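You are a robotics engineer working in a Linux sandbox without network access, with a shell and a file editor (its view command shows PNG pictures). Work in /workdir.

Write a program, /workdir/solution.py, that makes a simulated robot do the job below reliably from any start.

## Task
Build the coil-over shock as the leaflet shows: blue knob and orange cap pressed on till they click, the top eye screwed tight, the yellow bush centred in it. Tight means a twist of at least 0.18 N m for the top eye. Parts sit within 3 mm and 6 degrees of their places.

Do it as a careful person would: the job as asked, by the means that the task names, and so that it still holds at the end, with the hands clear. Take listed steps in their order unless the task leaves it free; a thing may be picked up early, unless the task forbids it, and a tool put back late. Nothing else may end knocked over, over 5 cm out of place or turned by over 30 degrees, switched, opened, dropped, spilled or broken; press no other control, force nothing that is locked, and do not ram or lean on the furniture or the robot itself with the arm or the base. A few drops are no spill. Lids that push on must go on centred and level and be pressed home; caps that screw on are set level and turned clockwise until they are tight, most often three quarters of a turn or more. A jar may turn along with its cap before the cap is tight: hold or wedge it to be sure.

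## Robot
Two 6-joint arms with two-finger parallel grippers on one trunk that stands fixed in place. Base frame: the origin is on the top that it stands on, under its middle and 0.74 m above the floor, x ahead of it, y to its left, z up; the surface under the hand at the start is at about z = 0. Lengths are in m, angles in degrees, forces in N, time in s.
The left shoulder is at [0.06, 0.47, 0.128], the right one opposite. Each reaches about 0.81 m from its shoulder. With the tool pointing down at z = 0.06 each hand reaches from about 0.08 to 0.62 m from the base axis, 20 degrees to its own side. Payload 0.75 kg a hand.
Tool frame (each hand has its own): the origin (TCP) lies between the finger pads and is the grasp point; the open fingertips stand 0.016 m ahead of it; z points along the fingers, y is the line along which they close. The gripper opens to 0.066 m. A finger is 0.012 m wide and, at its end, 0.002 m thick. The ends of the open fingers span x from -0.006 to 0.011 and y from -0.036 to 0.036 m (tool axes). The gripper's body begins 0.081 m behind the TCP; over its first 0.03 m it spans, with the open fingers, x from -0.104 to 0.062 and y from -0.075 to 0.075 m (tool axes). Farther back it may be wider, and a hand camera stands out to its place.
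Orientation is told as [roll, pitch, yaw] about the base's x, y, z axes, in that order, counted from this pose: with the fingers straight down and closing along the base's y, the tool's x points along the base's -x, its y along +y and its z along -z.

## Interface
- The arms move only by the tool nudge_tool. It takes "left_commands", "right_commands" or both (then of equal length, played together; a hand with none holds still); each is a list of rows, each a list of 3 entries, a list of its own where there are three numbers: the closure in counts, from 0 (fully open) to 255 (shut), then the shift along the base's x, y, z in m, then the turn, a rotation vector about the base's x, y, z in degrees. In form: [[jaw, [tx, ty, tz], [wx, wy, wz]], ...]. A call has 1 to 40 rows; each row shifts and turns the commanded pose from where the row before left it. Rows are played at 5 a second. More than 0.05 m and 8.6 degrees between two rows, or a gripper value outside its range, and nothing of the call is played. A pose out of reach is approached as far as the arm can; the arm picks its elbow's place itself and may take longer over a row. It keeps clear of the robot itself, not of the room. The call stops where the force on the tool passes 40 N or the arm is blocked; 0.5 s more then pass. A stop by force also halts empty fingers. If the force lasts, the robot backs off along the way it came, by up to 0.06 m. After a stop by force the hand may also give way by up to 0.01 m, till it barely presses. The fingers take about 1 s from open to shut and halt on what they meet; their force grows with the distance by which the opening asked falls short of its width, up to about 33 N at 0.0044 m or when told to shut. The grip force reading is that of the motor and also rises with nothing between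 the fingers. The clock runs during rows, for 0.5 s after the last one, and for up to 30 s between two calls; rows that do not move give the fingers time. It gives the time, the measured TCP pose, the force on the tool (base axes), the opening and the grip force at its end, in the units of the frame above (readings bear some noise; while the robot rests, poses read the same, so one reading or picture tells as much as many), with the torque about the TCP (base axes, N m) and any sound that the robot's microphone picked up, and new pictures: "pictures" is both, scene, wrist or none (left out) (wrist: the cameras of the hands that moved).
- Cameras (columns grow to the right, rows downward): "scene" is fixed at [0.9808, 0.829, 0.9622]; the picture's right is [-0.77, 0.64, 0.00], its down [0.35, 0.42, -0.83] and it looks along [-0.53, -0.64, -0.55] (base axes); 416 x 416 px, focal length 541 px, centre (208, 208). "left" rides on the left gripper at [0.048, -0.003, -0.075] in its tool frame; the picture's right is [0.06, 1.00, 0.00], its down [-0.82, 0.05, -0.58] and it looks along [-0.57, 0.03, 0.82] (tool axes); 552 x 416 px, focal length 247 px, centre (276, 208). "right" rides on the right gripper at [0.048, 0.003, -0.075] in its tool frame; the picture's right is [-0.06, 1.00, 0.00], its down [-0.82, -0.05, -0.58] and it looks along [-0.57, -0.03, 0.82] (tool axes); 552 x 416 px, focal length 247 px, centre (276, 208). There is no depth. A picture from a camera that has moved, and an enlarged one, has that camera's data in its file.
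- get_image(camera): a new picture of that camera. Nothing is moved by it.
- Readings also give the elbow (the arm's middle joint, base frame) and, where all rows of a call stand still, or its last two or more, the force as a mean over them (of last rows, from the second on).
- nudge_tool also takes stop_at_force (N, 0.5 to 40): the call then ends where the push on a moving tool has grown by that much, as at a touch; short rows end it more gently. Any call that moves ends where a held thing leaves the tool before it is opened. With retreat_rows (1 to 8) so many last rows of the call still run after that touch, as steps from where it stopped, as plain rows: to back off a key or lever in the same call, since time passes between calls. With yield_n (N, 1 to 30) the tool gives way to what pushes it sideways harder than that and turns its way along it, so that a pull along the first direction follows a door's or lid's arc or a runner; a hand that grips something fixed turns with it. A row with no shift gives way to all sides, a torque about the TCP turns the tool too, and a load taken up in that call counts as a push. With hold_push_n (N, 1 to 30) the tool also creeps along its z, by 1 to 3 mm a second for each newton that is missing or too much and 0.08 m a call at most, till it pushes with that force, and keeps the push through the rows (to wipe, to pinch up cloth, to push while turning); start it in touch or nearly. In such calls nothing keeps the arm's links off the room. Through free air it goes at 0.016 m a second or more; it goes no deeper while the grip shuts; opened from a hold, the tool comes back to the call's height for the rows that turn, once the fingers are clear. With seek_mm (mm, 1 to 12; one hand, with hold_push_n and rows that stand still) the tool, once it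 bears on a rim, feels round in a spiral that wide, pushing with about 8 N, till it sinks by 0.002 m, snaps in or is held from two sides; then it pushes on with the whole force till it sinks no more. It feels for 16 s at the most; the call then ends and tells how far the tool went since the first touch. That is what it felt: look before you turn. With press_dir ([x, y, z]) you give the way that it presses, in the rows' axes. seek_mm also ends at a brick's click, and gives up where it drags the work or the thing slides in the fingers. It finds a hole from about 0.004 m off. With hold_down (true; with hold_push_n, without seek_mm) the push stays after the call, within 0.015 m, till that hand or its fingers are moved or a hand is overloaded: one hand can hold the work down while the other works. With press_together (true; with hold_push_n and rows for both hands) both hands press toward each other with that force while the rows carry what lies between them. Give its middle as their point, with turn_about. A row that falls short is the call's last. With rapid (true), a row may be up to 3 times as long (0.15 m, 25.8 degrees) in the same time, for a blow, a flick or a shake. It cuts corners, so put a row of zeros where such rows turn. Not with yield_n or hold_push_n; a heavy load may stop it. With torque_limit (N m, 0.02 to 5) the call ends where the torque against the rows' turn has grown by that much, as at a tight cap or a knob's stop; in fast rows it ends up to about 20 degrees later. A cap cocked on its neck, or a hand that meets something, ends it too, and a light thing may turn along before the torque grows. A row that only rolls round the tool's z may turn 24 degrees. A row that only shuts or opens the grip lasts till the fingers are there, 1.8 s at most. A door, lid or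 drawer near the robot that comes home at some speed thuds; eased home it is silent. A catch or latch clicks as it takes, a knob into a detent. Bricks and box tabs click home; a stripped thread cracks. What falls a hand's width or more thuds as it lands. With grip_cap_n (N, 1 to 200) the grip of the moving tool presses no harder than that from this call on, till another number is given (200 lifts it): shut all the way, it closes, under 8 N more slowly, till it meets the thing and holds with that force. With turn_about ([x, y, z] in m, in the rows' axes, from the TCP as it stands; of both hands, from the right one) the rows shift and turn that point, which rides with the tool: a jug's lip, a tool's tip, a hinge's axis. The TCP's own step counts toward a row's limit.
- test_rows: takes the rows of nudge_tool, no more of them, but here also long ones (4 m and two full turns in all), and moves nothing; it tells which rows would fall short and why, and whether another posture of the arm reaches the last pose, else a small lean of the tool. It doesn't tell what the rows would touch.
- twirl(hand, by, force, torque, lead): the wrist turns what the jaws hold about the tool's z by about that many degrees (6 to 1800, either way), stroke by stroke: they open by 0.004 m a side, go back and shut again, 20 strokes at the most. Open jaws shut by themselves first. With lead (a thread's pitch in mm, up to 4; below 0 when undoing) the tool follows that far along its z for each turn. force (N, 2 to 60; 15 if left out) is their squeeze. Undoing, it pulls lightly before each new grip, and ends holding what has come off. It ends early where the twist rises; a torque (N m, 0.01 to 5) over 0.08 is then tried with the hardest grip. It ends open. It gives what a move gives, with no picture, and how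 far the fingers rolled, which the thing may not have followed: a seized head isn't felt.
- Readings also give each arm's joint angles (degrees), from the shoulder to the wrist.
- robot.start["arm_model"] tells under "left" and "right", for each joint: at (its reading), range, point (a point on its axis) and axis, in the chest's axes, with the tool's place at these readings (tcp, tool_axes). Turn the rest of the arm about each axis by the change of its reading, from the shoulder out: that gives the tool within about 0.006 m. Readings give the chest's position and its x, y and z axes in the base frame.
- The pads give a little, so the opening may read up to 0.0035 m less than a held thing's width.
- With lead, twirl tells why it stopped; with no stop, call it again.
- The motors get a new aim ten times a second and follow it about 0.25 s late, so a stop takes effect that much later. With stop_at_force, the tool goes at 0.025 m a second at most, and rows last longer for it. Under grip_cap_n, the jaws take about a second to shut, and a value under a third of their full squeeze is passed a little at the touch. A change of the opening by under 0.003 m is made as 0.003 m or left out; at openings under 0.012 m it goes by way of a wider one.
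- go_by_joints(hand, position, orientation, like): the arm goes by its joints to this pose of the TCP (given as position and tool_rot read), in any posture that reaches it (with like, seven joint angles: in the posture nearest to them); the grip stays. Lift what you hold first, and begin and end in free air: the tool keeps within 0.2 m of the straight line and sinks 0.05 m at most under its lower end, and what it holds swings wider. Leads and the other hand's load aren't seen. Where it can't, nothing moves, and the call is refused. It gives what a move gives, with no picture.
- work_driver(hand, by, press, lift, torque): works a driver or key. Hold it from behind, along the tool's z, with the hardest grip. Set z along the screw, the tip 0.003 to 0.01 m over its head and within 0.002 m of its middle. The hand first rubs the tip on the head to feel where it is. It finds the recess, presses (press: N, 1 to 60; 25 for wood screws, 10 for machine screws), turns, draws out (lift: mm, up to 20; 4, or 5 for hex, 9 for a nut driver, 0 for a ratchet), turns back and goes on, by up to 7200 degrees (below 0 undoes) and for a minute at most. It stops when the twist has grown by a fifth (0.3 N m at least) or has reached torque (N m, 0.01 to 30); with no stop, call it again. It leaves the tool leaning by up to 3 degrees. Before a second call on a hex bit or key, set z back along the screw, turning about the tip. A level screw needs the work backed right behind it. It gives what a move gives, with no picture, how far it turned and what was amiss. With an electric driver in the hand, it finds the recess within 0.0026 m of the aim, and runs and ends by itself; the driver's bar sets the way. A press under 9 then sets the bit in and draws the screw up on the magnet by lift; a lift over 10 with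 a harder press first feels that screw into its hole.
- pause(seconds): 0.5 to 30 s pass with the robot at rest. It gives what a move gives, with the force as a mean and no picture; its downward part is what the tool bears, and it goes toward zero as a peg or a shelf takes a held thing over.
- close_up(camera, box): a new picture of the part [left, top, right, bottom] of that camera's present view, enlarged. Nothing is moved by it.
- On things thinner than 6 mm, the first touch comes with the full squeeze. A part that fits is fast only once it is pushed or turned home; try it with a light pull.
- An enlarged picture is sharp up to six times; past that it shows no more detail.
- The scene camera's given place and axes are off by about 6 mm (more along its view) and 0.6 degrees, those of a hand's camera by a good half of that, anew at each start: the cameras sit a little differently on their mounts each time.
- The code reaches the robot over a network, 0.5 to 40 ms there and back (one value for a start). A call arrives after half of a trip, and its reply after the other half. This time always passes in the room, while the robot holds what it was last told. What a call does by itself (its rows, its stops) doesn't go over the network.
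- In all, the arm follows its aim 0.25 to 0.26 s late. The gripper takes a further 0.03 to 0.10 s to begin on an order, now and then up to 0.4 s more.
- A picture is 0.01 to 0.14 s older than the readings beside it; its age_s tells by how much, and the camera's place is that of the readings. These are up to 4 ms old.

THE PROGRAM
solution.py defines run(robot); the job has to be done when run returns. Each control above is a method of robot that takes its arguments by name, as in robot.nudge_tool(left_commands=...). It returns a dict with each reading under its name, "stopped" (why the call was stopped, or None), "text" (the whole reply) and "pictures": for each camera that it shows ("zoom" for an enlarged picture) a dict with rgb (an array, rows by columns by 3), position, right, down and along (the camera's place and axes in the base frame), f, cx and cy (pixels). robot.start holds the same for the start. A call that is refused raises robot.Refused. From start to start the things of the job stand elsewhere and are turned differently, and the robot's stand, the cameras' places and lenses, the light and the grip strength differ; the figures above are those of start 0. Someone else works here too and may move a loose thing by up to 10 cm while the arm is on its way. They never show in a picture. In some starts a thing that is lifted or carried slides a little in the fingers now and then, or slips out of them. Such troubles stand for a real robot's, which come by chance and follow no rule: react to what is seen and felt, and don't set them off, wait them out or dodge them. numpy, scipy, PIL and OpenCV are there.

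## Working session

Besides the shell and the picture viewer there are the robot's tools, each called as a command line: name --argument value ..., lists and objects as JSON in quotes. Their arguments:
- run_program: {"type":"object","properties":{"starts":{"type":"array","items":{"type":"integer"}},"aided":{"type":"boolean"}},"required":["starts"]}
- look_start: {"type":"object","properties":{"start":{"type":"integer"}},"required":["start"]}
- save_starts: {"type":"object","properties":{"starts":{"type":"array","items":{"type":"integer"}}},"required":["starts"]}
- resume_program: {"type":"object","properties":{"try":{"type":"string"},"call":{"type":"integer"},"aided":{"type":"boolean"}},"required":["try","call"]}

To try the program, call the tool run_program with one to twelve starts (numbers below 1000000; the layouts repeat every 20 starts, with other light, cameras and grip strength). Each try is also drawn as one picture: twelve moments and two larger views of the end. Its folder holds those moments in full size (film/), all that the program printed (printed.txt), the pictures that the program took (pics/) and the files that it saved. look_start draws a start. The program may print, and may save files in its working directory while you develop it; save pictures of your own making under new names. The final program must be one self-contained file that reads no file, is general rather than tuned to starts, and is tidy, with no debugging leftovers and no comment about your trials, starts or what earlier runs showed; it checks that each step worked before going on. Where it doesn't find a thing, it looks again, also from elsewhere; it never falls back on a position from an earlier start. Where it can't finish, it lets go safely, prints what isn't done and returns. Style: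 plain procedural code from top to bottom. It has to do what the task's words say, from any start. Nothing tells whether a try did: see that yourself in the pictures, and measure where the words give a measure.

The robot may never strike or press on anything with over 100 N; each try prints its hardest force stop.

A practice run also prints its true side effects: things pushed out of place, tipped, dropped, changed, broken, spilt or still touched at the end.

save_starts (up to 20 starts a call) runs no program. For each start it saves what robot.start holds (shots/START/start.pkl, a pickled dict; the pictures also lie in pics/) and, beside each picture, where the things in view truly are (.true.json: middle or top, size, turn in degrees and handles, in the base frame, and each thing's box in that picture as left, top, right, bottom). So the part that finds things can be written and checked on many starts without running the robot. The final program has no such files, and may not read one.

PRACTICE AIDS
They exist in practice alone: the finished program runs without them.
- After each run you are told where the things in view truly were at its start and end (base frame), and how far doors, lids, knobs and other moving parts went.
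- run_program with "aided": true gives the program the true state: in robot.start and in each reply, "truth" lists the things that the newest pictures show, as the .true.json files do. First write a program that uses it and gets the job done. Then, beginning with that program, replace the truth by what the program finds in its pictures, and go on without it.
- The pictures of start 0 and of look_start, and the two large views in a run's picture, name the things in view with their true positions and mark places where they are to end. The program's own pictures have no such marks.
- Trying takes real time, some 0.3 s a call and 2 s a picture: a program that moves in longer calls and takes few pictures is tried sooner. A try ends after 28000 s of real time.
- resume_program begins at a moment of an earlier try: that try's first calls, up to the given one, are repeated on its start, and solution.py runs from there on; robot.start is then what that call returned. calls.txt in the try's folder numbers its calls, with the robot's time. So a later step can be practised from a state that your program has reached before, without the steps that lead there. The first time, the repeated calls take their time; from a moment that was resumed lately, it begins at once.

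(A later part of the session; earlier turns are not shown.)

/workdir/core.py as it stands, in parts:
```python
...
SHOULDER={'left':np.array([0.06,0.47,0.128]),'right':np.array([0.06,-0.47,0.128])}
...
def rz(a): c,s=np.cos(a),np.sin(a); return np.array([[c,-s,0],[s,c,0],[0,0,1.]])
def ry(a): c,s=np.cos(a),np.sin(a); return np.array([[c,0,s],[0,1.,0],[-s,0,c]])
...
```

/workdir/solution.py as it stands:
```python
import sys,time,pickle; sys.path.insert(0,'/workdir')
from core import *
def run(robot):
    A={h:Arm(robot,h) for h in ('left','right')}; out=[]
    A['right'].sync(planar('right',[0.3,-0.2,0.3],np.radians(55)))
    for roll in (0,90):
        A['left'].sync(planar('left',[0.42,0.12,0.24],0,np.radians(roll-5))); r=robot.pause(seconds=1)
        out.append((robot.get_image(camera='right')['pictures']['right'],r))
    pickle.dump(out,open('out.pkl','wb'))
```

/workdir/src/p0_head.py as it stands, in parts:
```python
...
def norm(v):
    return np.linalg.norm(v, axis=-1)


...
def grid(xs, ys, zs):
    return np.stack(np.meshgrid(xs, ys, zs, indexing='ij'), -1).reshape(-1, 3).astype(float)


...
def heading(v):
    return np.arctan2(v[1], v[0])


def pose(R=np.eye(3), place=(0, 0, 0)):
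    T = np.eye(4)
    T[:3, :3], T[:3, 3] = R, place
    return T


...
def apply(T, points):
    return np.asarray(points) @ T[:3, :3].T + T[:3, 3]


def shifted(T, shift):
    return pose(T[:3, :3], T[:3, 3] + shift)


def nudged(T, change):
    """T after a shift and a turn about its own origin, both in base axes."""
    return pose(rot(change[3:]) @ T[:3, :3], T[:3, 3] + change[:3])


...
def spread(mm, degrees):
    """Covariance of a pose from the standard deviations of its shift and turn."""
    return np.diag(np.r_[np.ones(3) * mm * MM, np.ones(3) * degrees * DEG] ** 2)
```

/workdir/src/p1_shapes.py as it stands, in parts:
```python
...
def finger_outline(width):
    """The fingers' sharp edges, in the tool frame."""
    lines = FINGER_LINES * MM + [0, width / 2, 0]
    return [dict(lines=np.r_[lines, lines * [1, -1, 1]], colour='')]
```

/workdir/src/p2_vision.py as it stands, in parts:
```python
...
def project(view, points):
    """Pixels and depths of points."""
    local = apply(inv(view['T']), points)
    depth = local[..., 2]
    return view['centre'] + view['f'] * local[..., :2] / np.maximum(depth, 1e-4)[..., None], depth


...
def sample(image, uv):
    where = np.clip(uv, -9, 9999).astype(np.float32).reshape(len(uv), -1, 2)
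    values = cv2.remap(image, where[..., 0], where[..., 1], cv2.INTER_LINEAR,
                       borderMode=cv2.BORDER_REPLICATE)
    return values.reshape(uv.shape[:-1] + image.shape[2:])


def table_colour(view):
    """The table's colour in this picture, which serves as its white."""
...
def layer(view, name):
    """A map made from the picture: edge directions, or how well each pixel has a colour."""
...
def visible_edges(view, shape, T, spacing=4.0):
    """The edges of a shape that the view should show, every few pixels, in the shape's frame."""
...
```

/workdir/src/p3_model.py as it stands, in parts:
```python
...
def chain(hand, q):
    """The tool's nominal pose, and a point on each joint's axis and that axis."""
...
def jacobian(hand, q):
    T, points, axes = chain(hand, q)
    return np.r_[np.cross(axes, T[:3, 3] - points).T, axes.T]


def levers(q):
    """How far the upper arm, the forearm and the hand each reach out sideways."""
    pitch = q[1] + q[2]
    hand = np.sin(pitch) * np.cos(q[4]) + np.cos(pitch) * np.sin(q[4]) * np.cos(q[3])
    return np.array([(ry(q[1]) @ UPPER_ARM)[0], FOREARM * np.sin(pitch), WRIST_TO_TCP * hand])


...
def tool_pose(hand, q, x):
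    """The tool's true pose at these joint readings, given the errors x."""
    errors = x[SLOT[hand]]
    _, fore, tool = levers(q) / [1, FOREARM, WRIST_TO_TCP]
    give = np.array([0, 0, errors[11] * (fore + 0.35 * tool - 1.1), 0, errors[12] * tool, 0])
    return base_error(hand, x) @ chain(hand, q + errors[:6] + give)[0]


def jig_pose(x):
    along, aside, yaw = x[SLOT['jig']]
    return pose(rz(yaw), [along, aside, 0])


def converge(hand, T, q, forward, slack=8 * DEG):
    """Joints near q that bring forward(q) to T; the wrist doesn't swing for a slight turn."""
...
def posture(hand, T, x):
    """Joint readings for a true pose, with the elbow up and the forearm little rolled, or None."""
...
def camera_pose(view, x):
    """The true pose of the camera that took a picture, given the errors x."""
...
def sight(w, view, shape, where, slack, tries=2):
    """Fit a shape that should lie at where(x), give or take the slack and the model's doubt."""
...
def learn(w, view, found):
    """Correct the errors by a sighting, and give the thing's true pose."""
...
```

```bash
cd /workdir && cat > src/p4_motion.py <<'E'
# ---------------------------------------------------------------------------------------------
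# Moving the soft arms, and looking
# ---------------------------------------------------------------------------------------------

OPEN = 66 * MM


def call(w, control, **arguments):
    """Use one of the robot's controls and keep its readings."""
    reply = getattr(w['robot'], control)(**arguments)
    take_readings(w, reply)
    note_reply(w, control, arguments, reply)
    return reply


def take_readings(w, reply):
    w['clicks'] += 'click' in reply.get('text', '').lower()
    for hand in HANDS:
        if hand + '_joint angles' in reply:
            R = Rotation.from_euler('xyz', reply[hand + '_tool_rot'], degrees=True).as_matrix()
            T = pose(R @ TOOL_AT_ZERO, reply[hand + '_position'])
            q = np.delete(reply[hand + '_joint angles'], 2) * JOINT_SIGN[hand] * DEG
            w[hand]['q'] = converge(hand, T, q, lambda j: chain(hand, j)[0], 0.06 * DEG)
            w[hand]['width'] = reply[hand + '_width']


def tool(w, hand):
    return tool_pose(hand, w[hand]['q'], w['x'])


def joints_for(w, hand, T, near):
    return converge(hand, T, near, lambda q: tool_pose(hand, q, w['x']))


def sag(q):
    """How far the joints hang below their command."""
    weights = np.array([[0, 0, 0], [3.3, 2.7, 0.4], [0, 1.15, 0.6], [0, 0, 0], [0, 0, 1.95],
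                        [0, 0, 0]])
    return weights @ levers(q) * DEG


def friction(q):
    """How far the joints trail their command."""
    return np.array([0.12, 0.42, 0.5, 0.1, 0.25, 0.1]) * DEG + [0, 0.47 * abs(sag(q)[1]), 0, 0, 0, 0]


def between(hand, start, end, step=0.03):
    """Joint waypoints after start, up to end, close enough to each other to be rows."""
    count = 1
    while True:
        path = np.linspace(start, end, count + 1)
        poses = [chain(hand, q)[0] for q in path]
        steps = np.array([gap(a, b) for a, b in zip(poses[1:], poses)])
        worst = max(norm(steps[:, :3]).max() / step, norm(steps[:, 3:]).max() / (7 * DEG))
        if worst <= 1:
            return list(path[1:])
        count = int(count * worst) + 1


def play(w, hand, commands, **options):
    """Send joint commands as rows. False if the robot stopped short of them."""
    arm = w[hand]
    rows = []
    for command in commands:
        for q in between(hand, arm['command'], command, 0.048):
            step = gap(chain(hand, q)[0], chain(hand, arm['command'])[0])
            rows.append([arm['jaw'], step[:3].tolist(), (step[3:] / DEG).tolist()])
            arm['command'] = q
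    for first in range(0, len(rows), 40):
        reply = call(w, 'nudge_tool', **{hand + '_commands': rows[first:first + 40]}, **options)
        if reply['stopped']:
            arm['command'], arm['in step'] = arm['q'] - sag(arm['q']), False
            return False
    return True


def get_in_step(w, hand):
    """In free air, make the robot's commanded pose a known one again."""
    arm = w[hand]
    q = arm['q'] - sag(arm['q'])
    T = chain(hand, q)[0]
    angles = Rotation.from_matrix(T[:3, :3] @ TOOL_AT_ZERO).as_euler('xyz', degrees=True)
    call(w, 'go_by_joints', hand=hand, position=T[:3, 3].tolist(), orientation=angles.tolist(),
         like=np.insert(q * JOINT_SIGN[hand] / DEG, 2, 0).tolist())
    arm['command'], arm['in step'], arm['bias'] = q, True, np.zeros(6)


def follow(w, hand, path, push=np.zeros(6)):
    """Lead the joints along a path, ahead of their sag and friction, building up a push."""
    arm = w[hand]
    commands, way = [], np.zeros(6)
    for i, (before, q) in enumerate(zip([arm['q']] + path, path)):
        way = np.clip(way + (q - before) / (0.15 * DEG), -1, 1)
        bend = jacobian(hand, q).T @ push / STIFFNESS * (i + 1) / len(path)
        commands.append(q - sag(q) - arm['bias'] + friction(q) * way + bend)
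    return play(w, hand, commands + commands[-1:])


def line_to(w, hand, T, step):
    """Joint waypoints that take the tool straight to T."""
    start = tool(w, hand)
    change = gap(T, start)
    count = int(max(norm(change[:3]) / step, norm(change[3:]) / (4 * DEG))) + 1
    path = [w[hand]['q']]
    for i in range(count):
        path.append(joints_for(w, hand, nudged(start, change * (i + 1) / count), path[-1]))
    return path[1:]


def slide(w, hand, T, step=0.012, push=np.zeros(6)):
    return follow(w, hand, line_to(w, hand, T, step), push)


def settle(w, hand, T, tolerance=MM, tries=6):
    """Bring the tool to T through free air, correcting till it is there."""
    arm = w[hand]
    for _ in range(tries):
        miss = gap(T, tool(w, hand))
        if norm(miss[:3] * [1, 1, 0.7]) < tolerance and norm(miss[3:]) < 1.2 * DEG:
            break
        path = line_to(w, hand, T, 0.012)
        follow(w, hand, path)
        short = (arm['q'] - path[-1]) * [0.3, 0.5, 0.5, 0, 0.3, 0]
        arm['bias'] = np.clip(arm['bias'] + short, -0.8 * DEG, 0.8 * DEG)
    note('settle', _, gap(T, tool(w, hand)) * [1e3, 1e3, 1e3, 57, 57, 57], arm['bias'] / DEG)
    return gap(T, tool(w, hand))


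def set_jaws(w, hand, width):
    """Open or shut the fingers, the arm standing still; gives the opening reached."""
    w[hand]['jaw'] = int(np.clip(255 * (1 - width / OPEN), 0, 255))
    play(w, hand, 5 * [w[hand]['command']])
    return w[hand]['width']


def look(w, camera, at=None, radius=0.05):
    """A new picture, enlarged about a point if one is given, with what is known to block it."""
    picture = None
    if at is not None:
        whole = w['views'][camera]
        if camera in HANDS:
            given = chain(camera, w[camera]['q'])[0] @ inv(chain(camera, whole['q'])[0])
            whole = dict(whole, given=given @ whole['given'], q=w[camera]['q'])
        uv, depth = project(dict(whole, T=camera_pose(whole, w['x'])), np.asarray(at))
        size = np.array(whole['rgb'].shape[1::-1])
        half = size / 2 * np.clip(2 * radius * whole['f'] / max(depth, 0.02) / size[1], 0.17, 1)
        middle = np.clip(uv, half, size - half)
        box = np.r_[middle - half, middle + half].round().tolist()
        picture = call(w, 'close_up', camera=camera, box=box)['pictures']['zoom']
    else:
        picture = call(w, 'get_image', camera=camera)['pictures'][camera]
    return make_view(w, camera, picture, whole=at is None)


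def make_view(w, camera, picture, whole=True):
    left, _, right = np.linalg.svd(np.c_[picture['right'], picture['down'], picture['along']])
    view = dict(camera=camera, given=pose(left @ right, picture['position']), f=picture['f'],
                centre=np.array([picture['cx'], picture['cy']]) - 0.5, layers={}, screens=[],
                rgb=picture['rgb'].astype(np.float32), white=w['white'][camera])
    if camera in HANDS:
        view['q'], view['width'] = w[camera]['q'], w[camera]['width']
    refresh(w, view)
    if whole:
        w['views'][camera] = view
        view['white'] = w['white'][camera] = table_colour(view)
    return view


def refresh(w, view, screens=()):
    """Bring a view's camera pose up to date, and note what blocks its sight."""
    view['T'], view['screens'] = camera_pose(view, w['x']), list(screens)
    if view['camera'] in HANDS:
        T = tool_pose(view['camera'], view['q'], w['x'])
        finger = pose(place=[0, view['width'] / 2, 0])
        view['screens'] += [(FINGER_SOLIDS, T @ finger), (FINGER_SOLIDS, T @ MIRROR @ finger)]
    return view
E
cat > src/p6_find.py <<'E'
# ---------------------------------------------------------------------------------------------
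# Finding the jig and the parts
# ---------------------------------------------------------------------------------------------

def jig_by_colours(view):
    """The jig's place and yaw, roughly: a dark plate with brass bolts, blue jaws, a gold flask."""
    around = np.r_[grid(np.linspace(-55, 151, 8), [-67, 67], [0]),
                   grid([-60, 156], np.linspace(-50, 50, 4), [0])]
    cues = [('dark', grid(np.linspace(-25, 120, 6), [-44, 44], [10]), 1),
            ('dark', grid([-37, 133], [-20, 0, 20], [10]), 0.5),
            ('dark', grid([0], [0], np.linspace(100, 150, 4)), 0.5),
            ('gold', grid([85], [-10, 0, 10], np.linspace(65, 110, 4)), 1),
            ('gold', grid([-36, 132], [-44, 44], [13]), 1),
            ('blue', grid([-12, 12], [-18, 18], [22, 37]), 1), ('table', around, 1)]
    places = grid(np.arange(0.08, 0.3, 0.003), np.arange(-0.18, 0.18, 0.003), [0])
    found = []
    for yaw in (90 * DEG, -90 * DEG):
        score = 0
        for colour, points, weight in cues:
            uv = project(view, places[:, None] + MM * points @ rz(yaw).T)[0]
            score = score + weight * sample(layer(view, colour), uv).mean(1)
        found.append((score.max(), [*places[score.argmax(), :2], yaw]))
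    return max(found)[1]


def sight_jig(w, view, tries=2, screens=()):
    """Correct the model by the jig as this view shows it. False if it doesn't show it well."""
    found = sight(w, refresh(w, view, screens), JIG, jig_pose, spread(0.25, 0.08), tries)
    good = bool(found) and found['score'] > 0.55 and found['surprise'] < 40 and found['count'] > 50
    show(w, view, 'jig', JIG, found, good)
    if good:
        learn(w, view, found)
    return good


def sight_fingers(w, view):
    """Correct the camera's mount by where it shows the fingers."""
    view['screens'] = []
    found = sight(w, view, finger_outline(view['width']),
                  lambda x: tool_pose(view['camera'], view['q'], x), spread(0.3, 0.3))
    show(w, view, 'fingers', finger_outline(view['width']), found, found and found['score'] > 0.6)
    if found and found['score'] > 0.6 and found['surprise'] < 25:
        learn(w, view, found)


def calibrate(w, views):
    """Fit the model to the first views, the clearest first. Gives the views that agreed."""
    def clarity(view):
        found = sight(w, refresh(w, view), JIG, jig_pose, spread(0.25, 0.08), 4)
        return found['rank'] + 0.05 * np.log(found['count']) if found else 0

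    views = sorted(views, key=clarity, reverse=True)
    agreed = []
    for tries in (4, 1):
        w['doubt'] = np.diag(ERRORS ** 2)
        for view in views:
            if view['camera'] in HANDS:
                sight_fingers(w, view)
        agreed = [view for view in views if sight_jig(w, view, tries)]
    return agreed


def survey(w):
    """Look over the table with every camera, and fit the model to what they show."""
    for hand in HANDS:
        get_in_step(w, hand)
        park(w, hand)
    scene = look(w, 'scene')
    w['x'][SLOT['jig']] = jig_by_colours(scene)
    views = [scene, look(w, 'scene', apply(jig_pose(w['x']), [0.04, 0, 0.12]), 0.2)]
    sight_jig(w, views[1], 4)
    w['near'], w['far'] = HANDS if np.sin(w['x'][SLOT['jig']][2]) < 0 else HANDS[::-1]
    for hand in HANDS:
        towards = heading(jig_pose(w['x'])[:3, 3] - SHOULDER[hand])
        inward = np.sign(towards)
        for swing, out, height, tilt, roll in SURVEY_POSES:
            turn = towards + inward * swing * DEG
            place = SHOULDER[hand] * [1, 1, 0] + rz(turn) @ [out, 0, height]
            T = pose(facing(turn, tilt * DEG) @ rz(inward * roll * DEG), place)
            follow(w, hand, between(hand, w[hand]['q'], posture(hand, T, w['x']), 0.04))
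            views.append(look(w, hand))
        park(w, hand)
    return views


SURVEY_POSES = [(-30, 0.22, 0.3, -12, 20), (-20, 0.36, 0.31, 5, -25), (0, 0.3, 0.31, 35, 0),
                (8, 0.33, 0.31, 5, 30), (0, 0.2, 0.3, -15, 0)]


def facing(azimuth, tilt):
    """The tool's orientation with its fingers tilted from straight down towards an azimuth."""
    return rz(azimuth) @ ry(np.pi - tilt)


def park(w, hand):
    T = pose(facing(0, 0), SHOULDER[hand] * [1, 1, 0] + [0.24, 0, 0.32])
    follow(w, hand, between(hand, w[hand]['q'], posture(hand, T, w['x']), 0.04))
E
cat > src/p9_run.py <<'E'
def new_state(robot):
    w = dict(robot=robot, x=np.zeros(len(ERRORS)), doubt=np.diag(ERRORS ** 2), views={}, clicks=0,
             white={camera: np.array([150.0, 168, 175]) for camera in HANDS + ('scene',)})
    for hand in HANDS:
        w[hand] = dict(jaw=0, bias=np.zeros(6), held=None)
    take_readings(w, robot.start)
    return w


def run(robot):
    import pickle
    w = new_state(robot)
    views = survey(w)
    x0 = w['x'].copy()
    agreed = calibrate(w, views)
    note('agreed', len(agreed), 'of', len(views), w['x'][SLOT['jig']])
    for v in views: v['layers'] = {}; v['rgb'] = v['rgb'].astype(np.uint8)
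    pickle.dump(dict(views=views, x0=x0, w={k: v for k, v in w.items() if k != 'robot'}), open('survey.pkl', 'wb'))
    hand = w['near']
    for r, z, t in ((0.3, 0.3, 30), (0.45, 0.3, 45), (0.4, 0.2, 45), (0.3, 0.15, 45), (0.3, 0.15, 0), (0.5, 0.3, 30)):
        az = -np.sign(SHOULDER[hand][1]) * 20 * DEG * 0
        T = pose(facing(az, t * DEG), SHOULDER[hand] * [1, 1, 0] + rz(az) @ [r, 0, z])
        follow(w, hand, between(hand, w[hand]['q'], posture(hand, shifted(T, [0, 0, .02]), w['x']), 0.04))
        settle(w, hand, T)
        settle(w, hand, shifted(T, [0.001, 0.002, 0]))
        slide(w, hand, shifted(T, [0.001, 0.002, -0.02]), 0.004)
        note('slid', gap(shifted(T, [0.001, 0.002, -0.02]), tool(w, hand)) * [1e3, 1e3, 1e3, 57, 57, 57])
E
cat > src/dev.py <<'E'
# ---- development hooks ----
import os as _os, time as _time
np.set_printoptions(precision=2, suppress=True, linewidth=200)
_S = dict(t=0, n=0, calls=0, save=True)
def note(*a):
    print('%6.1f c%d' % (_S['t'], _S['calls']), *[round(float(x), 4) if isinstance(x, (float, np.floating)) else x for x in a], flush=True)
def note_reply(w, control, arguments, reply):
    _S['calls'] += 1; _S['t'] = reply.get('time_s', _S['t'])
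    extra = [l for l in reply.get('text', '').split('\n') if l.strip() and not l.startswith(('left_', 'right_', 'time_s', 'chest', 'left joints', 'right joints', 'truth'))]
    if control not in ('get_image', 'close_up') and (extra or reply.get('stopped')): note('REPLY', control, reply.get('stopped'), ' | '.join(extra)[:500])
def overlay(view, items, scale=1.5):
    im = cv2.resize(view['rgb'].astype(np.uint8), None, fx=scale, fy=scale, interpolation=cv2.INTER_CUBIC)
    for shape, T, col in items:
        E = visible_edges(view, shape, T, 6.); uv = project(view, apply(T, E['points']))[0]
        for p in uv: cv2.circle(im, tuple(np.round(((p + .5) * scale - .5) * 16).astype(int).tolist()), 14, col, -1, cv2.LINE_AA, 4)
    return im
def show(w, view, name, shape, found, good):
    _S['n'] += 1
    note('  see#%d' % _S['n'], view['camera'], name, 'OK' if good else 'NO', *(('sc%.2f rk%.2f su%.1f n%d' % (found['score'], found['rank'], found['surprise'], found['count']), gap(found['T'], found['expected']) * [1e3, 1e3, 1e3, 57, 57, 57] if 'expected' in found else found['T'][:3, 3] * 1e3) if found else ()))
    if _S['save'] and name != 'fingers':
        _os.makedirs('see', exist_ok=True)
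        im = overlay(view, [(shape, found['T'], (0, 255, 0) if good else (255, 0, 255))] if found else [])
        if view['camera'] in HANDS: im = im[::-1, ::-1]
        cv2.imwrite('see/%03d_%s.jpg' % (_S['n'], name.replace(' ', '_')), im[..., ::-1])
E
cat > build.py <<'E'
import glob,re,sys
final='final' in sys.argv
parts=[open(f).read().rstrip('\n') for f in sorted(glob.glob('/workdir/src/p*.py'))]
s='\n\n\n'.join(parts)+'\n'
if final: s=re.sub(r'(?m)^\s*?( +)(note|note_reply|show)\(.*\)\n','',s)
else: s+='\n\n'+open('/workdir/src/dev.py').read()
compile(s,'solution.py','exec')
open('/workdir/solution.py','w').write(s)
print(len(s.split('\n')),'lines; long:',[i+1 for i,l in enumerate(s.split('\n')) if len(l)>100][:20] if final else '')
E
python3 build.py
```

```text
939 lines; long: 
```

run_program --starts '[3,10]'

```text
start 3: the program ran to its end; ended at 82 s after 62 calls; force stops 0; side effects: none; picture: runs/013_start3/film.png
truly, at the start (base frame, m): preload ring middle [0.166, 0.216, 0.006], turned -54.0 degrees; thrust seat middle [0.25, -0.12, 0.027], turned -81.0 degrees; helper spring middle [0.275, 0.116, 0.014], turned -81.0 degrees; spring coupler middle [0.003, -0.236, 0.009], turned -123.0 degrees; travel packer middle [0.175, -0.132, 0.025], turned -81.0 degrees; bump cone middle [0.19, 0.418, 0.015], turned -126.0 degrees; main spring middle [0.303, 0.266, 0.051], turned -96.0 degrees; top perch middle [0.164, 0.316, 0.007], turned -104.0 degrees; eye bush middle [0.202, -0.229, 0.032], turned -81.0 degrees; body cap middle [0.028, -0.133, 0.006], turned -94.0 degrees; top eye middle [0.281, -0.216, 0.046], turned -81.0 degrees; adjuster knob middle [0.071, 0.182, 0.008], turned -115.0 degrees; leaflet middle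 [0.48, 0.054, 0.133], turned -95.0 degrees; spring board middle [0.228, -0.174, 0.014], turned -81.0 degrees
truly, at the end (base frame, m): preload ring middle [0.166, 0.216, 0.006], turned -54.0 degrees; thrust seat middle [0.25, -0.12, 0.027], turned -81.0 degrees; helper spring middle [0.275, 0.116, 0.014], turned -81.0 degrees; spring coupler middle [0.003, -0.236, 0.009], turned -123.0 degrees; travel packer middle [0.175, -0.132, 0.025], turned -81.0 degrees; bump cone middle [0.19, 0.418, 0.015], turned -126.0 degrees; main spring middle [0.303, 0.266, 0.051], turned -96.0 degrees; top perch middle [0.164, 0.316, 0.007], turned -104.0 degrees; eye bush middle [0.202, -0.229, 0.032], turned -81.0 degrees; body cap middle [0.028, -0.133, 0.006], turned -94.0 degrees; top eye middle [0.281, -0.216, 0.046], turned -81.0 degrees; adjuster knob middle [0.071, 0.182, 0.008], turned -115.0 degrees; oil can middle [0.85, 0.3, 0.233], turned -60.0 degrees; spring board middle [0.228, -0.174, 0.014], turned -81.0 degrees
 c28   see#35 left jig OK sc0.85 rk1.39 su0.1 n396 [0.37 0.29 0.07 0.06 0.01 0.  ]
  32.6 c28   see#36 right jig OK sc0.86 rk1.43 su0.0 n209 [ 0.82 -0.6  -0.57 -0.13 -0.04  0.05]
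  32.6 c28   see#37 left jig OK sc0.88 rk1.44 su0.2 n188 [-0.41 -0.82  0.52 -0.08  0.05  0.  ]
  32.6 c28   see#38 left jig OK sc0.83 rk1.38 su1.6 n254 [ 1.65  1.33 -0.34  0.09 -0.14  0.02]
  32.6 c28   see#39 scene jig OK sc0.77 rk1.30 su0.1 n647 [-0.51 -0.81 -0.12  0.03  0.03  0.09]
  32.6 c28   see#40 left jig OK sc0.83 rk1.35 su0.1 n264 [-0.    0.16  0.07  0.02  0.01 -0.04]
  32.6 c28   see#41 right jig OK sc0.83 rk1.35 su0.2 n304 [ 0.35 -0.86  0.2   0.01 -0.04 -0.08]
  32.6 c28   see#42 right jig OK sc0.83 rk1.33 su1.2 n319 [-0.88  0.69 -0.01  0.03  0.02  0.04]
  32.6 c28   see#43 right jig OK sc0.84 rk1.33 su0.1 n314 [-0.17 -0.3  -0.14 -0.03 -0.01 -0.01]
  32.6 c28   see#44 scene jig OK sc0.80 rk1.26 su0.0 n220 [-0.11 -0.08  0.11 -0.01  0.01 -0.  ]
  32.6 c28   see#45 right jig NO
  32.6 c28 agreed 11 of 12 [ 0.17  0.09 -1.58]
  41.5 c30 settle 1 [-0.95 -0.03  0.39  0.2  -0.19  0.25] [ 0.09  0.14 -0.09  0.    0.03  0.  ]
  42.5 c31 settle 1 [-0.18  0.39  0.32 -0.19 -0.11  0.  ] [ 0.    0.19 -0.11  0.    0.05  0.  ]
  44.2 c32 slid [ 0.07  0.48 -0.67 -0.05  0.26  0.23]
  47.9 c35 settle 2 [ 0.47 -0.13  0.52 -0.13 -0.23  0.04] [ 0.01  0.21 -0.22  0.    0.05  0.  ]
  50.7 c38 settle 3 [ 0.13  0.52 -0.24  0.13 -0.02  0.19] [ 0.03  0.11 -0.33  0.    0.02  0.  ]
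  52.6 c39 slid [ 0.25 -1.01 -0.4  -0.23  0.01 -0.02]
  56.1 c42 settle 2 [ 0.4  -0.74 -0.38 -0.03 -0.14  0.02] [ 0.14 -0.07 -0.33  0.    0.2   0.  ]
  57.0 c43 settle 1 [-0.01  0.1  -0.23 -0.01 -0.19  0.13] [ 0.16 -0.05 -0.42  0.    0.3   0.  ]
  59.0 c44 slid [ 0.3  -0.02  1.22 -0.2   0.04  0.08]
  63.4 c48 settle 3 [ 0.13  0.03  0.27 -0.05 -0.07  0.06] [ 0.04 -0.15 -0.15  0.    0.26  0.  ]
  65.3 c50 settle 2 [ 0.16  0.05  0.2  -0.14 -0.09  0.23] [ 0.04 -0.22 -0.1   0.    0.16  0.  ]
  67.0 c51 slid [-0.48  0.84 -0.22  0.12 -0.11  0.23]
  70.3 c53 settle 1 [-0.22 -0.13 -0.22 -0.04 -0.06  0.01] [ 0.04 -0.19 -0.16  0.    0.2   0.  ]
  72.2 c55 settle 2 [-0.09 -0.25  0.29 -0.04 -0.01  0.12] [-0.02 -0.13 -0.14  0.    0.19  0.  ]
  73.9 c56 slid [-0.13 -0.58 -0.48 -0.06  0.05  0.07]
  78.4 c59 settle 2 [-0.12 -0.53  0.87 -0.12 -0.23 -0.01] [ 0.02  0.07 -0.15  0.    0.18  0.  ]
  80.3 c61 settle 2 [-0.56  0.52 -0.51  0.02  0.27  0.08] [-0.01  0.03 -0.12  0.    0.01  0.  ]
  82.2 c62 slid [-0.03  0.37 -0.38  0.1  -0.24  0.03]

start 10: the program ran to its end; ended at 76 s after 57 calls; force stops 0; side effects: none; picture: runs/013_start10/film.png
truly, at the start (base frame, m): preload ring middle [0.255, -0.313, 0.006], turned 120.0 degrees; thrust seat middle [0.072, 0.159, 0.027], turned 93.0 degrees; helper spring middle [0.141, -0.196, 0.014], turned 124.0 degrees; spring coupler middle [0.233, 0.272, 0.009], turned 73.0 degrees; travel packer middle [0.148, 0.163, 0.025], turned 93.0 degrees; bump cone middle [0.192, -0.404, 0.015], turned 76.0 degrees; main spring middle [0.053, -0.286, 0.051], turned 54.0 degrees; top perch middle [0.283, -0.181, 0.007], turned 87.0 degrees; eye bush middle [0.132, 0.262, 0.032], turned 93.0 degrees; body cap middle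 [0.237, 0.025, 0.006], turned 117.0 degrees; top eye middle [0.052, 0.258, 0.046], turned 93.0 degrees; adjuster knob middle [0.141, -0.297, 0.008], turned 75.0 degrees
truly, at the end (base frame, m): preload ring middle [0.255, -0.313, 0.006], turned 120.0 degrees; thrust seat middle [0.072, 0.159, 0.027], turned 93.0 degrees; helper spring middle [0.141, -0.196, 0.014], turned 124.0 degrees; spring coupler middle [0.233, 0.272, 0.009], turned 73.0 degrees; travel packer middle [0.148, 0.163, 0.025], turned 93.0 degrees; bump cone middle [0.192, -0.404, 0.015], turned 76.0 degrees; main spring middle [0.053, -0.286, 0.051], turned 54.0 degrees; top perch middle [0.283, -0.181, 0.007], turned 87.0 degrees; eye bush middle [0.132, 0.262, 0.032], turned 93.0 degrees; body cap middle [0.237, 0.025, 0.006], turned 117.0 degrees; top eye middle [0.052, 0.258, 0.046], turned 93.0 degrees; adjuster knob middle [0.141, -0.297, 0.008], turned 75.0 degrees
28  0.55  0.03  0.37  0.22]
  31.9 c28   see#36 right jig OK sc0.80 rk1.31 su0.1 n441 [-0.48  0.77 -0.02  0.18 -0.08 -0.02]
  31.9 c28   see#37 left jig OK sc0.80 rk1.27 su1.2 n317 [ 1.26 -0.25 -1.    0.06 -0.4  -0.28]
  31.9 c28   see#38 right jig OK sc0.78 rk1.26 su0.8 n373 [-0.21 -0.37  0.19 -0.09  0.16 -0.05]
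  31.9 c28   see#39 right jig OK sc0.83 rk1.38 su0.2 n303 [-0.69 -0.35 -0.09 -0.07  0.08  0.01]
  31.9 c28   see#40 scene jig OK sc0.78 rk1.27 su0.1 n191 [-0.1  -0.08 -0.21 -0.02  0.01 -0.01]
  31.9 c28   see#41 right jig OK sc0.77 rk1.27 su0.2 n252 [-0.24 -0.15 -0.08 -0.02 -0.01  0.04]
  31.9 c28   see#42 left jig NO sc0.80 rk1.41 su0.4 n18 [-1.47  0.02  0.43  0.06  0.13  0.01]
  31.9 c28   see#43 left jig OK sc0.78 rk1.24 su1.2 n320 [-0.14 -0.74  0.87 -0.12  0.12 -0.02]
  31.9 c28   see#44 left jig OK sc0.77 rk1.24 su0.3 n287 [ 0.65  0.36 -0.48  0.01 -0.07 -0.02]
  31.9 c28   see#45 right jig OK sc0.80 rk1.32 su1.4 n195 [-1.17  0.96  0.79  0.13  0.1   0.04]
  31.9 c28 agreed 11 of 12 [ 0.13 -0.09  1.57]
  40.8 c30 settle 1 [-0.06  0.89 -0.42  0.29  0.08  0.19] [ 0.03 -0.01 -0.02  0.   -0.01  0.  ]
  41.7 c31 settle 1 [-0.45  0.16  1.07  0.22 -0.15 -0.17] [ 0.04  0.06  0.01  0.   -0.02  0.  ]
  43.4 c32 slid [-1.03  0.29 -1.03 -0.   -0.    0.32]
  46.1 c34 settle 1 [-0.38  0.36 -1.1   0.18  0.09  0.05] [ 0.06  0.08 -0.09  0.    0.    0.  ]
  47.0 c35 settle 1 [-0.1   0.57  0.52  0.14 -0.06  0.13] [ 0.06  0.1  -0.08  0.   -0.    0.  ]
  48.7 c36 slid [ 0.03  0.56 -1.26  0.14  0.03  0.11]
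  52.1 c39 settle 2 [-0.1  -0.26  1.01  0.03 -0.24 -0.26] [ 0.01  0.11 -0.12  0.    0.15  0.  ]
  53.9 c41 settle 2 [-0.26  0.06 -0.46  0.1   0.39  0.04] [ 0.04  0.01 -0.14  0.    0.05  0.  ]
  55.8 c42 slid [0.16 0.49 1.13 0.15 0.01 0.11]
  59.2 c45 settle 2 [-0.17 -0.29 -0.49 -0.07  0.16  0.08] [ 0.13 -0.04 -0.13  0.    0.13  0.  ]
  60.1 c46 settle 1 [ 0.24  0.61  0.94 -0.16 -0.15  0.23] [ 0.08  0.   -0.1   0.    0.13  0.  ]
  61.8 c47 slid [ 0.15  0.46  0.39  0.2  -0.15  0.1 ]
  66.0 c50 settle 2 [ 0.41  0.58 -0.82  0.05  0.16  0.13] [ 0.02  0.02 -0.04  0.    0.14  0.  ]
  67.8 c52 settle 2 [-0.05  0.8  -0.33  0.03  0.12  0.03] [-0.07 -0.08  0.06  0.    0.1   0.  ]
  69.7 c53 slid [-0.47 -0.    0.67  0.05 -0.15 -0.04]
  73.2 c55 settle 1 [-0.58  0.31  0.45  0.16  0.08  0.19] [-0.05 -0.06  0.09  0.    0.05  0.  ]
  74.1 c56 settle 1 [-0.16  0.81  0.62 -0.28  0.03  0.02] [-0.12 -0.06  0.16  0.   -0.    0.  ]
  75.8 c57 slid [-0.43 -0.87 -0.28 -0.2   0.1   0.12]
```

```bash
cd /workdir && ls && ls src runs tmp && wc -l src/*.py && cat build.py && cat src/dev.py
```

```text
__pycache__
build.py
core.py
dv.py
kin.py
old
pics
runs
shapes.py
shots
solution.py
src
start0
tmp
vis.py
runs:
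002_start1
003_start3
004_start16
005_start10
006_start10
007_start10
008_start10
009_start0
009_start12
009_start17
009_start3
010_start10
010_start3
011_start10
012_start10
013_start10
013_start3

src:
dev.py
p0_head.py
p1_shapes.py
p2_vision.py
p3_model.py
p4_motion.py
p6_find.py
p9_run.py

tmp:
a.png
b.png
ba.py
ba0.pkl
ba1.pkl
ba1b.pkl
ba2.pkl
ba2.py
em.py
em2.py
emdata.pkl
jigs.pkl
layouts.pkl
m0.png
m1.png
m2.png
m3.png
m4.png
mont.py
mount.pkl
plot.py
sag.py
sag2.py
sag3.py
sag4.py
sag5.py
sag6.py
show8.py
t1.py
t2.py
t3.py
t4.py
t5.py
t6.py
t7.py
t8.py
t9.py
   24 src/dev.py
   99 src/p0_head.py
   79 src/p1_shapes.py
  292 src/p2_vision.py
  130 src/p3_model.py
  176 src/p4_motion.py
   97 src/p6_find.py
   27 src/p9_run.py
  924 total
import glob,re,sys
final='final' in sys.argv
parts=[open(f).read().rstrip('\n') for f in sorted(glob.glob('/workdir/src/p*.py'))]
s='\n\n\n'.join(parts)+'\n'
if final: s=re.sub(r'(?m)^\s*?( +)(note|note_reply|show)\(.*\)\n','',s)
else: s+='\n\n'+open('/workdir/src/dev.py').read()
compile(s,'solution.py','exec')
open('/workdir/solution.py','w').write(s)
print(len(s.split('\n')),'lines; long:',[i+1 for i,l in enumerate(s.split('\n')) if len(l)>100][:20] if final else '')
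# ---- development hooks ----
import os as _os, time as _time
np.set_printoptions(precision=2, suppress=True, linewidth=200)
_S = dict(t=0, n=0, calls=0, save=True)
def note(*a):
    print('%6.1f c%d' % (_S['t'], _S['calls']), *[round(float(x), 4) if isinstance(x, (float, np.floating)) else x for x in a], flush=True)
def note_reply(w, control, arguments, reply):
    _S['calls'] += 1; _S['t'] = reply.get('time_s', _S['t'])
    extra = [l for l in reply.get('text', '').split('\n') if l.strip() and not l.startswith(('left_', 'right_', 'time_s', 'chest', 'left joints', 'right joints', 'truth'))]
    if control not in ('get_image', 'close_up') and (extra or reply.get('stopped')): note('REPLY', control, reply.get('stopped'), ' | '.join(extra)[:500])
def overlay(view, items, scale=1.5):
    im = cv2.resize(view['rgb'].astype(np.uint8), None, fx=scale, fy=scale, interpolation=cv2.INTER_CUBIC)
    for shape, T, col in items:
        E = visible_edges(view, shape, T, 6.); uv = project(view, apply(T, E['points']))[0]
        for p in uv: cv2.circle(im, tuple(np.round(((p + .5) * scale - .5) * 16).astype(int).tolist()), 14, col, -1, cv2.LINE_AA, 4)
    return im
def show(w, view, name, shape, found, good):
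    _S['n'] += 1
    note('  see#%d' % _S['n'], view['camera'], name, 'OK' if good else 'NO', *(('sc%.2f rk%.2f su%.1f n%d' % (found['score'], found['rank'], found['surprise'], found['count']), gap(found['T'], found['expected']) * [1e3, 1e3, 1e3, 57, 57, 57] if 'expected' in found else found['T'][:3, 3] * 1e3) if found else ()))
    if _S['save'] and name != 'fingers':
        _os.makedirs('see', exist_ok=True)
        im = overlay(view, [(shape, found['T'], (0, 255, 0) if good else (255, 0, 255))] if found else [])
        if view['camera'] in HANDS: im = im[::-1, ::-1]
        cv2.imwrite('see/%03d_%s.jpg' % (_S['n'], name.replace(' ', '_')), im[..., ::-1])
```

```bash
cd /workdir && cat src/p0_head.py src/p1_shapes.py
```

```text
"""Build the coil-over shock on its jig, in the order of the leaflet.

The jig and the parts are found by fitting their shapes to the edges in the pictures. Each such
fit also corrects a model of the arms, whose readings are some millimetres and degrees off.
Poses are 4 x 4 matrices in the base frame; shapes are given in millimetres.
"""
import cv2
import numpy as np
from scipy.spatial import ConvexHull
from scipy.spatial.transform import Rotation

MM = 0.001
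DEG = np.pi / 180
UP = np.array([0.0, 0.0, 1.0])
RNG = np.random.default_rng(0)


# ---------------------------------------------------------------------------------------------
# Geometry
# ---------------------------------------------------------------------------------------------

def norm(v):
    return np.linalg.norm(v, axis=-1)


def unit(v):
    return v / (norm(v)[..., None] + 1e-12)


def ramp(x, low, high):
    return np.clip((x - low) / (high - low), 0, 1)


def wrap(angle, period=2 * np.pi):
    return (angle + period / 2) % period - period / 2


def grid(xs, ys, zs):
    return np.stack(np.meshgrid(xs, ys, zs, indexing='ij'), -1).reshape(-1, 3).astype(float)


def rot(vector):
    return Rotation.from_rotvec(vector).as_matrix()


def rotvec(R):
    return Rotation.from_matrix(R).as_rotvec()


def ry(angle):
    c, s = np.cos(angle), np.sin(angle)
    return np.array([[c, 0, s], [0, 1.0, 0], [-s, 0, c]])


def rz(angle):
    c, s = np.cos(angle), np.sin(angle)
    return np.array([[c, -s, 0], [s, c, 0], [0, 0, 1.0]])


def heading(v):
    return np.arctan2(v[1], v[0])


def pose(R=np.eye(3), place=(0, 0, 0)):
    T = np.eye(4)
    T[:3, :3], T[:3, 3] = R, place
    return T


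def inv(T):
    return pose(T[:3, :3].T, -T[:3, :3].T @ T[:3, 3])


def apply(T, points):
    return np.asarray(points) @ T[:3, :3].T + T[:3, 3]


def shifted(T, shift):
    return pose(T[:3, :3], T[:3, 3] + shift)


def nudged(T, change):
    """T after a shift and a turn about its own origin, both in base axes."""
    return pose(rot(change[3:]) @ T[:3, :3], T[:3, 3] + change[:3])


def gap(T, T0):
    """The change that takes T0 to T."""
    return np.r_[T[:3, 3] - T0[:3, 3], rotvec(T[:3, :3] @ T0[:3, :3].T)]


def lean(T):
    """The angle between a pose's z axis and the vertical."""
    return np.arccos(np.clip(T[2, 2], -1, 1))


def spread(mm, degrees):
    """Covariance of a pose from the standard deviations of its shift and turn."""
    return np.diag(np.r_[np.ones(3) * mm * MM, np.ones(3) * degrees * DEG] ** 2)
# ---------------------------------------------------------------------------------------------
# Shapes
# ---------------------------------------------------------------------------------------------

def lathe(profile, colour='', T=np.eye(4)):
    """A body of revolution, from the corners r, z, r, z, ... of its section."""
    return dict(profile=np.reshape(profile, (-1, 2)) * MM, T=T, colour=colour)


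def block(corners, colour=''):
    """A convex body."""
    corners = np.asarray(corners) * MM
    hull = ConvexHull(corners)
    lines = [corners[np.intersect1d(hull.simplices[i], hull.simplices[j])]
             for i, others in enumerate(hull.neighbors) for j in others
             if j > i and hull.equations[i, :3] @ hull.equations[j, :3] < 0.999]
    return dict(planes=hull.equations, lines=lines, colour=colour)


def tube(inner, outer, height, colour=''):
    return lathe([inner, 0, outer, 0, outer, height, inner, height], colour)


TABLE_TOP = 2 * MM
PEG_TOP = 22 * MM
ROD_TIP = 258.3 * MM
BODY_TOP = 172.7 * MM
STEM_TOP = 131.5 * MM
RESERVOIR = np.array([85, 0, 0]) * MM
BOLTS = grid([-36, 132], [-44, 44], [0]) * MM
SIDEWAYS = rot([np.pi / 2, 0, 0])
EYE_MIDDLE = np.array([0, 0, 31]) * MM

JIG = [
    lathe([0, 52.3, 21, 52.3, 21, 82.6, 0, 82.6]),
    lathe([0, 82.6, 16.5, 82.6, 16.5, 165.4, 0, 165.4], 'dark'),
    lathe([0, 165.4, 14.1, 165.4, 14.1, 169.1, 11, 172.7, 5.9, 172.7, 5.9, 241.6, 4.8, 242.5,
           4.8, 257.2, 4, 258.3, 0, 258.3]),
    lathe([0, 52.2, 17.9, 52.2, 17.9, 118.2, 15, 122.3, 0, 122.3], 'gold', pose(place=RESERVOIR)),
    lathe([0, 122.3, 3.5, 122.3, 3.5, 131.5, 0, 131.5], '', pose(place=RESERVOIR)),
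    block(grid([-46.9, 142.9], [-55, 55], [2, 10.4]), 'dark'),
    block(grid([-18.2, 18.2], [-23, -11.4], [12.8, 48.1]), 'blue'),
    block(grid([-18.2, 18.2], [11.4, 23], [12.8, 48.1]), 'blue'),
] + [lathe([0, 12.4, 7.7, 12.4, 7.7, 13.4, 0, 13.4], 'gold', pose(place=p)) for p in BOLTS]

SHAPE = {
    'knob': [lathe([0, 0, 12, 0, 12, 13, 10, 15, 0, 15], 'blue')],
    'ring': [tube(17.5, 27.7, 12, 'gold')],
    'seat': [lathe([17.6, 0, 27, 0, 27, 4, 20.2, 4, 20.2, 7, 18.5, 9, 17.6, 9])],
    'helper': [tube(21.5, 26, 28, 'blue')],
    'coupler': [lathe([17.4, 0, 18.5, 0, 20.2, 2, 20.2, 5.5, 27.3, 5.5, 27.3, 12.7, 20.2, 12.7,
                       20.2, 16, 18.5, 18, 17.4, 18], 'dark')],
    'cap': [lathe([14.3, 0, 16.9, 0, 16.9, 12, 6.3, 12, 6.3, 8, 14.3, 8], 'orange')],
    'packer': [tube(6.3, 15.4, 5, 'green')],
    'cone': [lathe([6.3, 0, 15.4, 0, 15.4, 13, 12.5, 14.7, 9.7, 30, 6.3, 30], 'gold')],
    'spring': [tube(21.5, 27.5, 102, 'red')],
    'perch': [lathe([6.4, 0, 18.5, 0, 20.3, 2, 20.3, 5.8, 27, 5.8, 27, 13.2, 6.4, 13.2])]
    + [lathe([0, 13.2, 3.3, 13.2], 'dark', pose(place=rz(a * 60 * DEG)[:, 0] * 18.5 * MM))
       for a in range(0)],
    'eye': [lathe([10.2, -11, 16, -11, 16, 11, 10.2, 11], 'dark', pose(SIDEWAYS, EYE_MIDDLE)),
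            lathe([0, 0, 10, 0, 10, 17, 0, 17], 'dark')],
    'bush': [lathe([0, -16, 8, -16, 10, -13, 10, 13, 8, 16, 0, 16], 'gold',
                   pose(SIDEWAYS, [0, 0, 10 * MM]))],
}

FINGER_LINES = np.array([[[10.3, 0, 14.5], [-0.3, 0, 14.8]], [[-0.7, 0, 13.5], [-7.3, 0, -24]],
                         [[10.3, 0, 13], [16.5, 11.8, -16.3]], [[9.4, 0, -21.5], [13.8, 0, -37.8]]])
FINGER_SOLIDS = [
    block(np.r_[grid([-1.5, 11.5], [-0.3, 2], [15.5]), grid([-15, 23], [-0.3, 24], [-45]),
                grid([-15, 23], [-0.3, 24], [-70])]),
    block(np.r_[grid([20, 29], [-0.3, 34], [-46]), grid([20, 36], [-0.3, 34], [-57, -70])]),
]
MIRROR = np.diag([1.0, -1, 1, 1])


def finger_outline(width):
    """The fingers' sharp edges, in the tool frame."""
    lines = FINGER_LINES * MM + [0, width / 2, 0]
    return [dict(lines=np.r_[lines, lines * [1, -1, 1]], colour='')]
```

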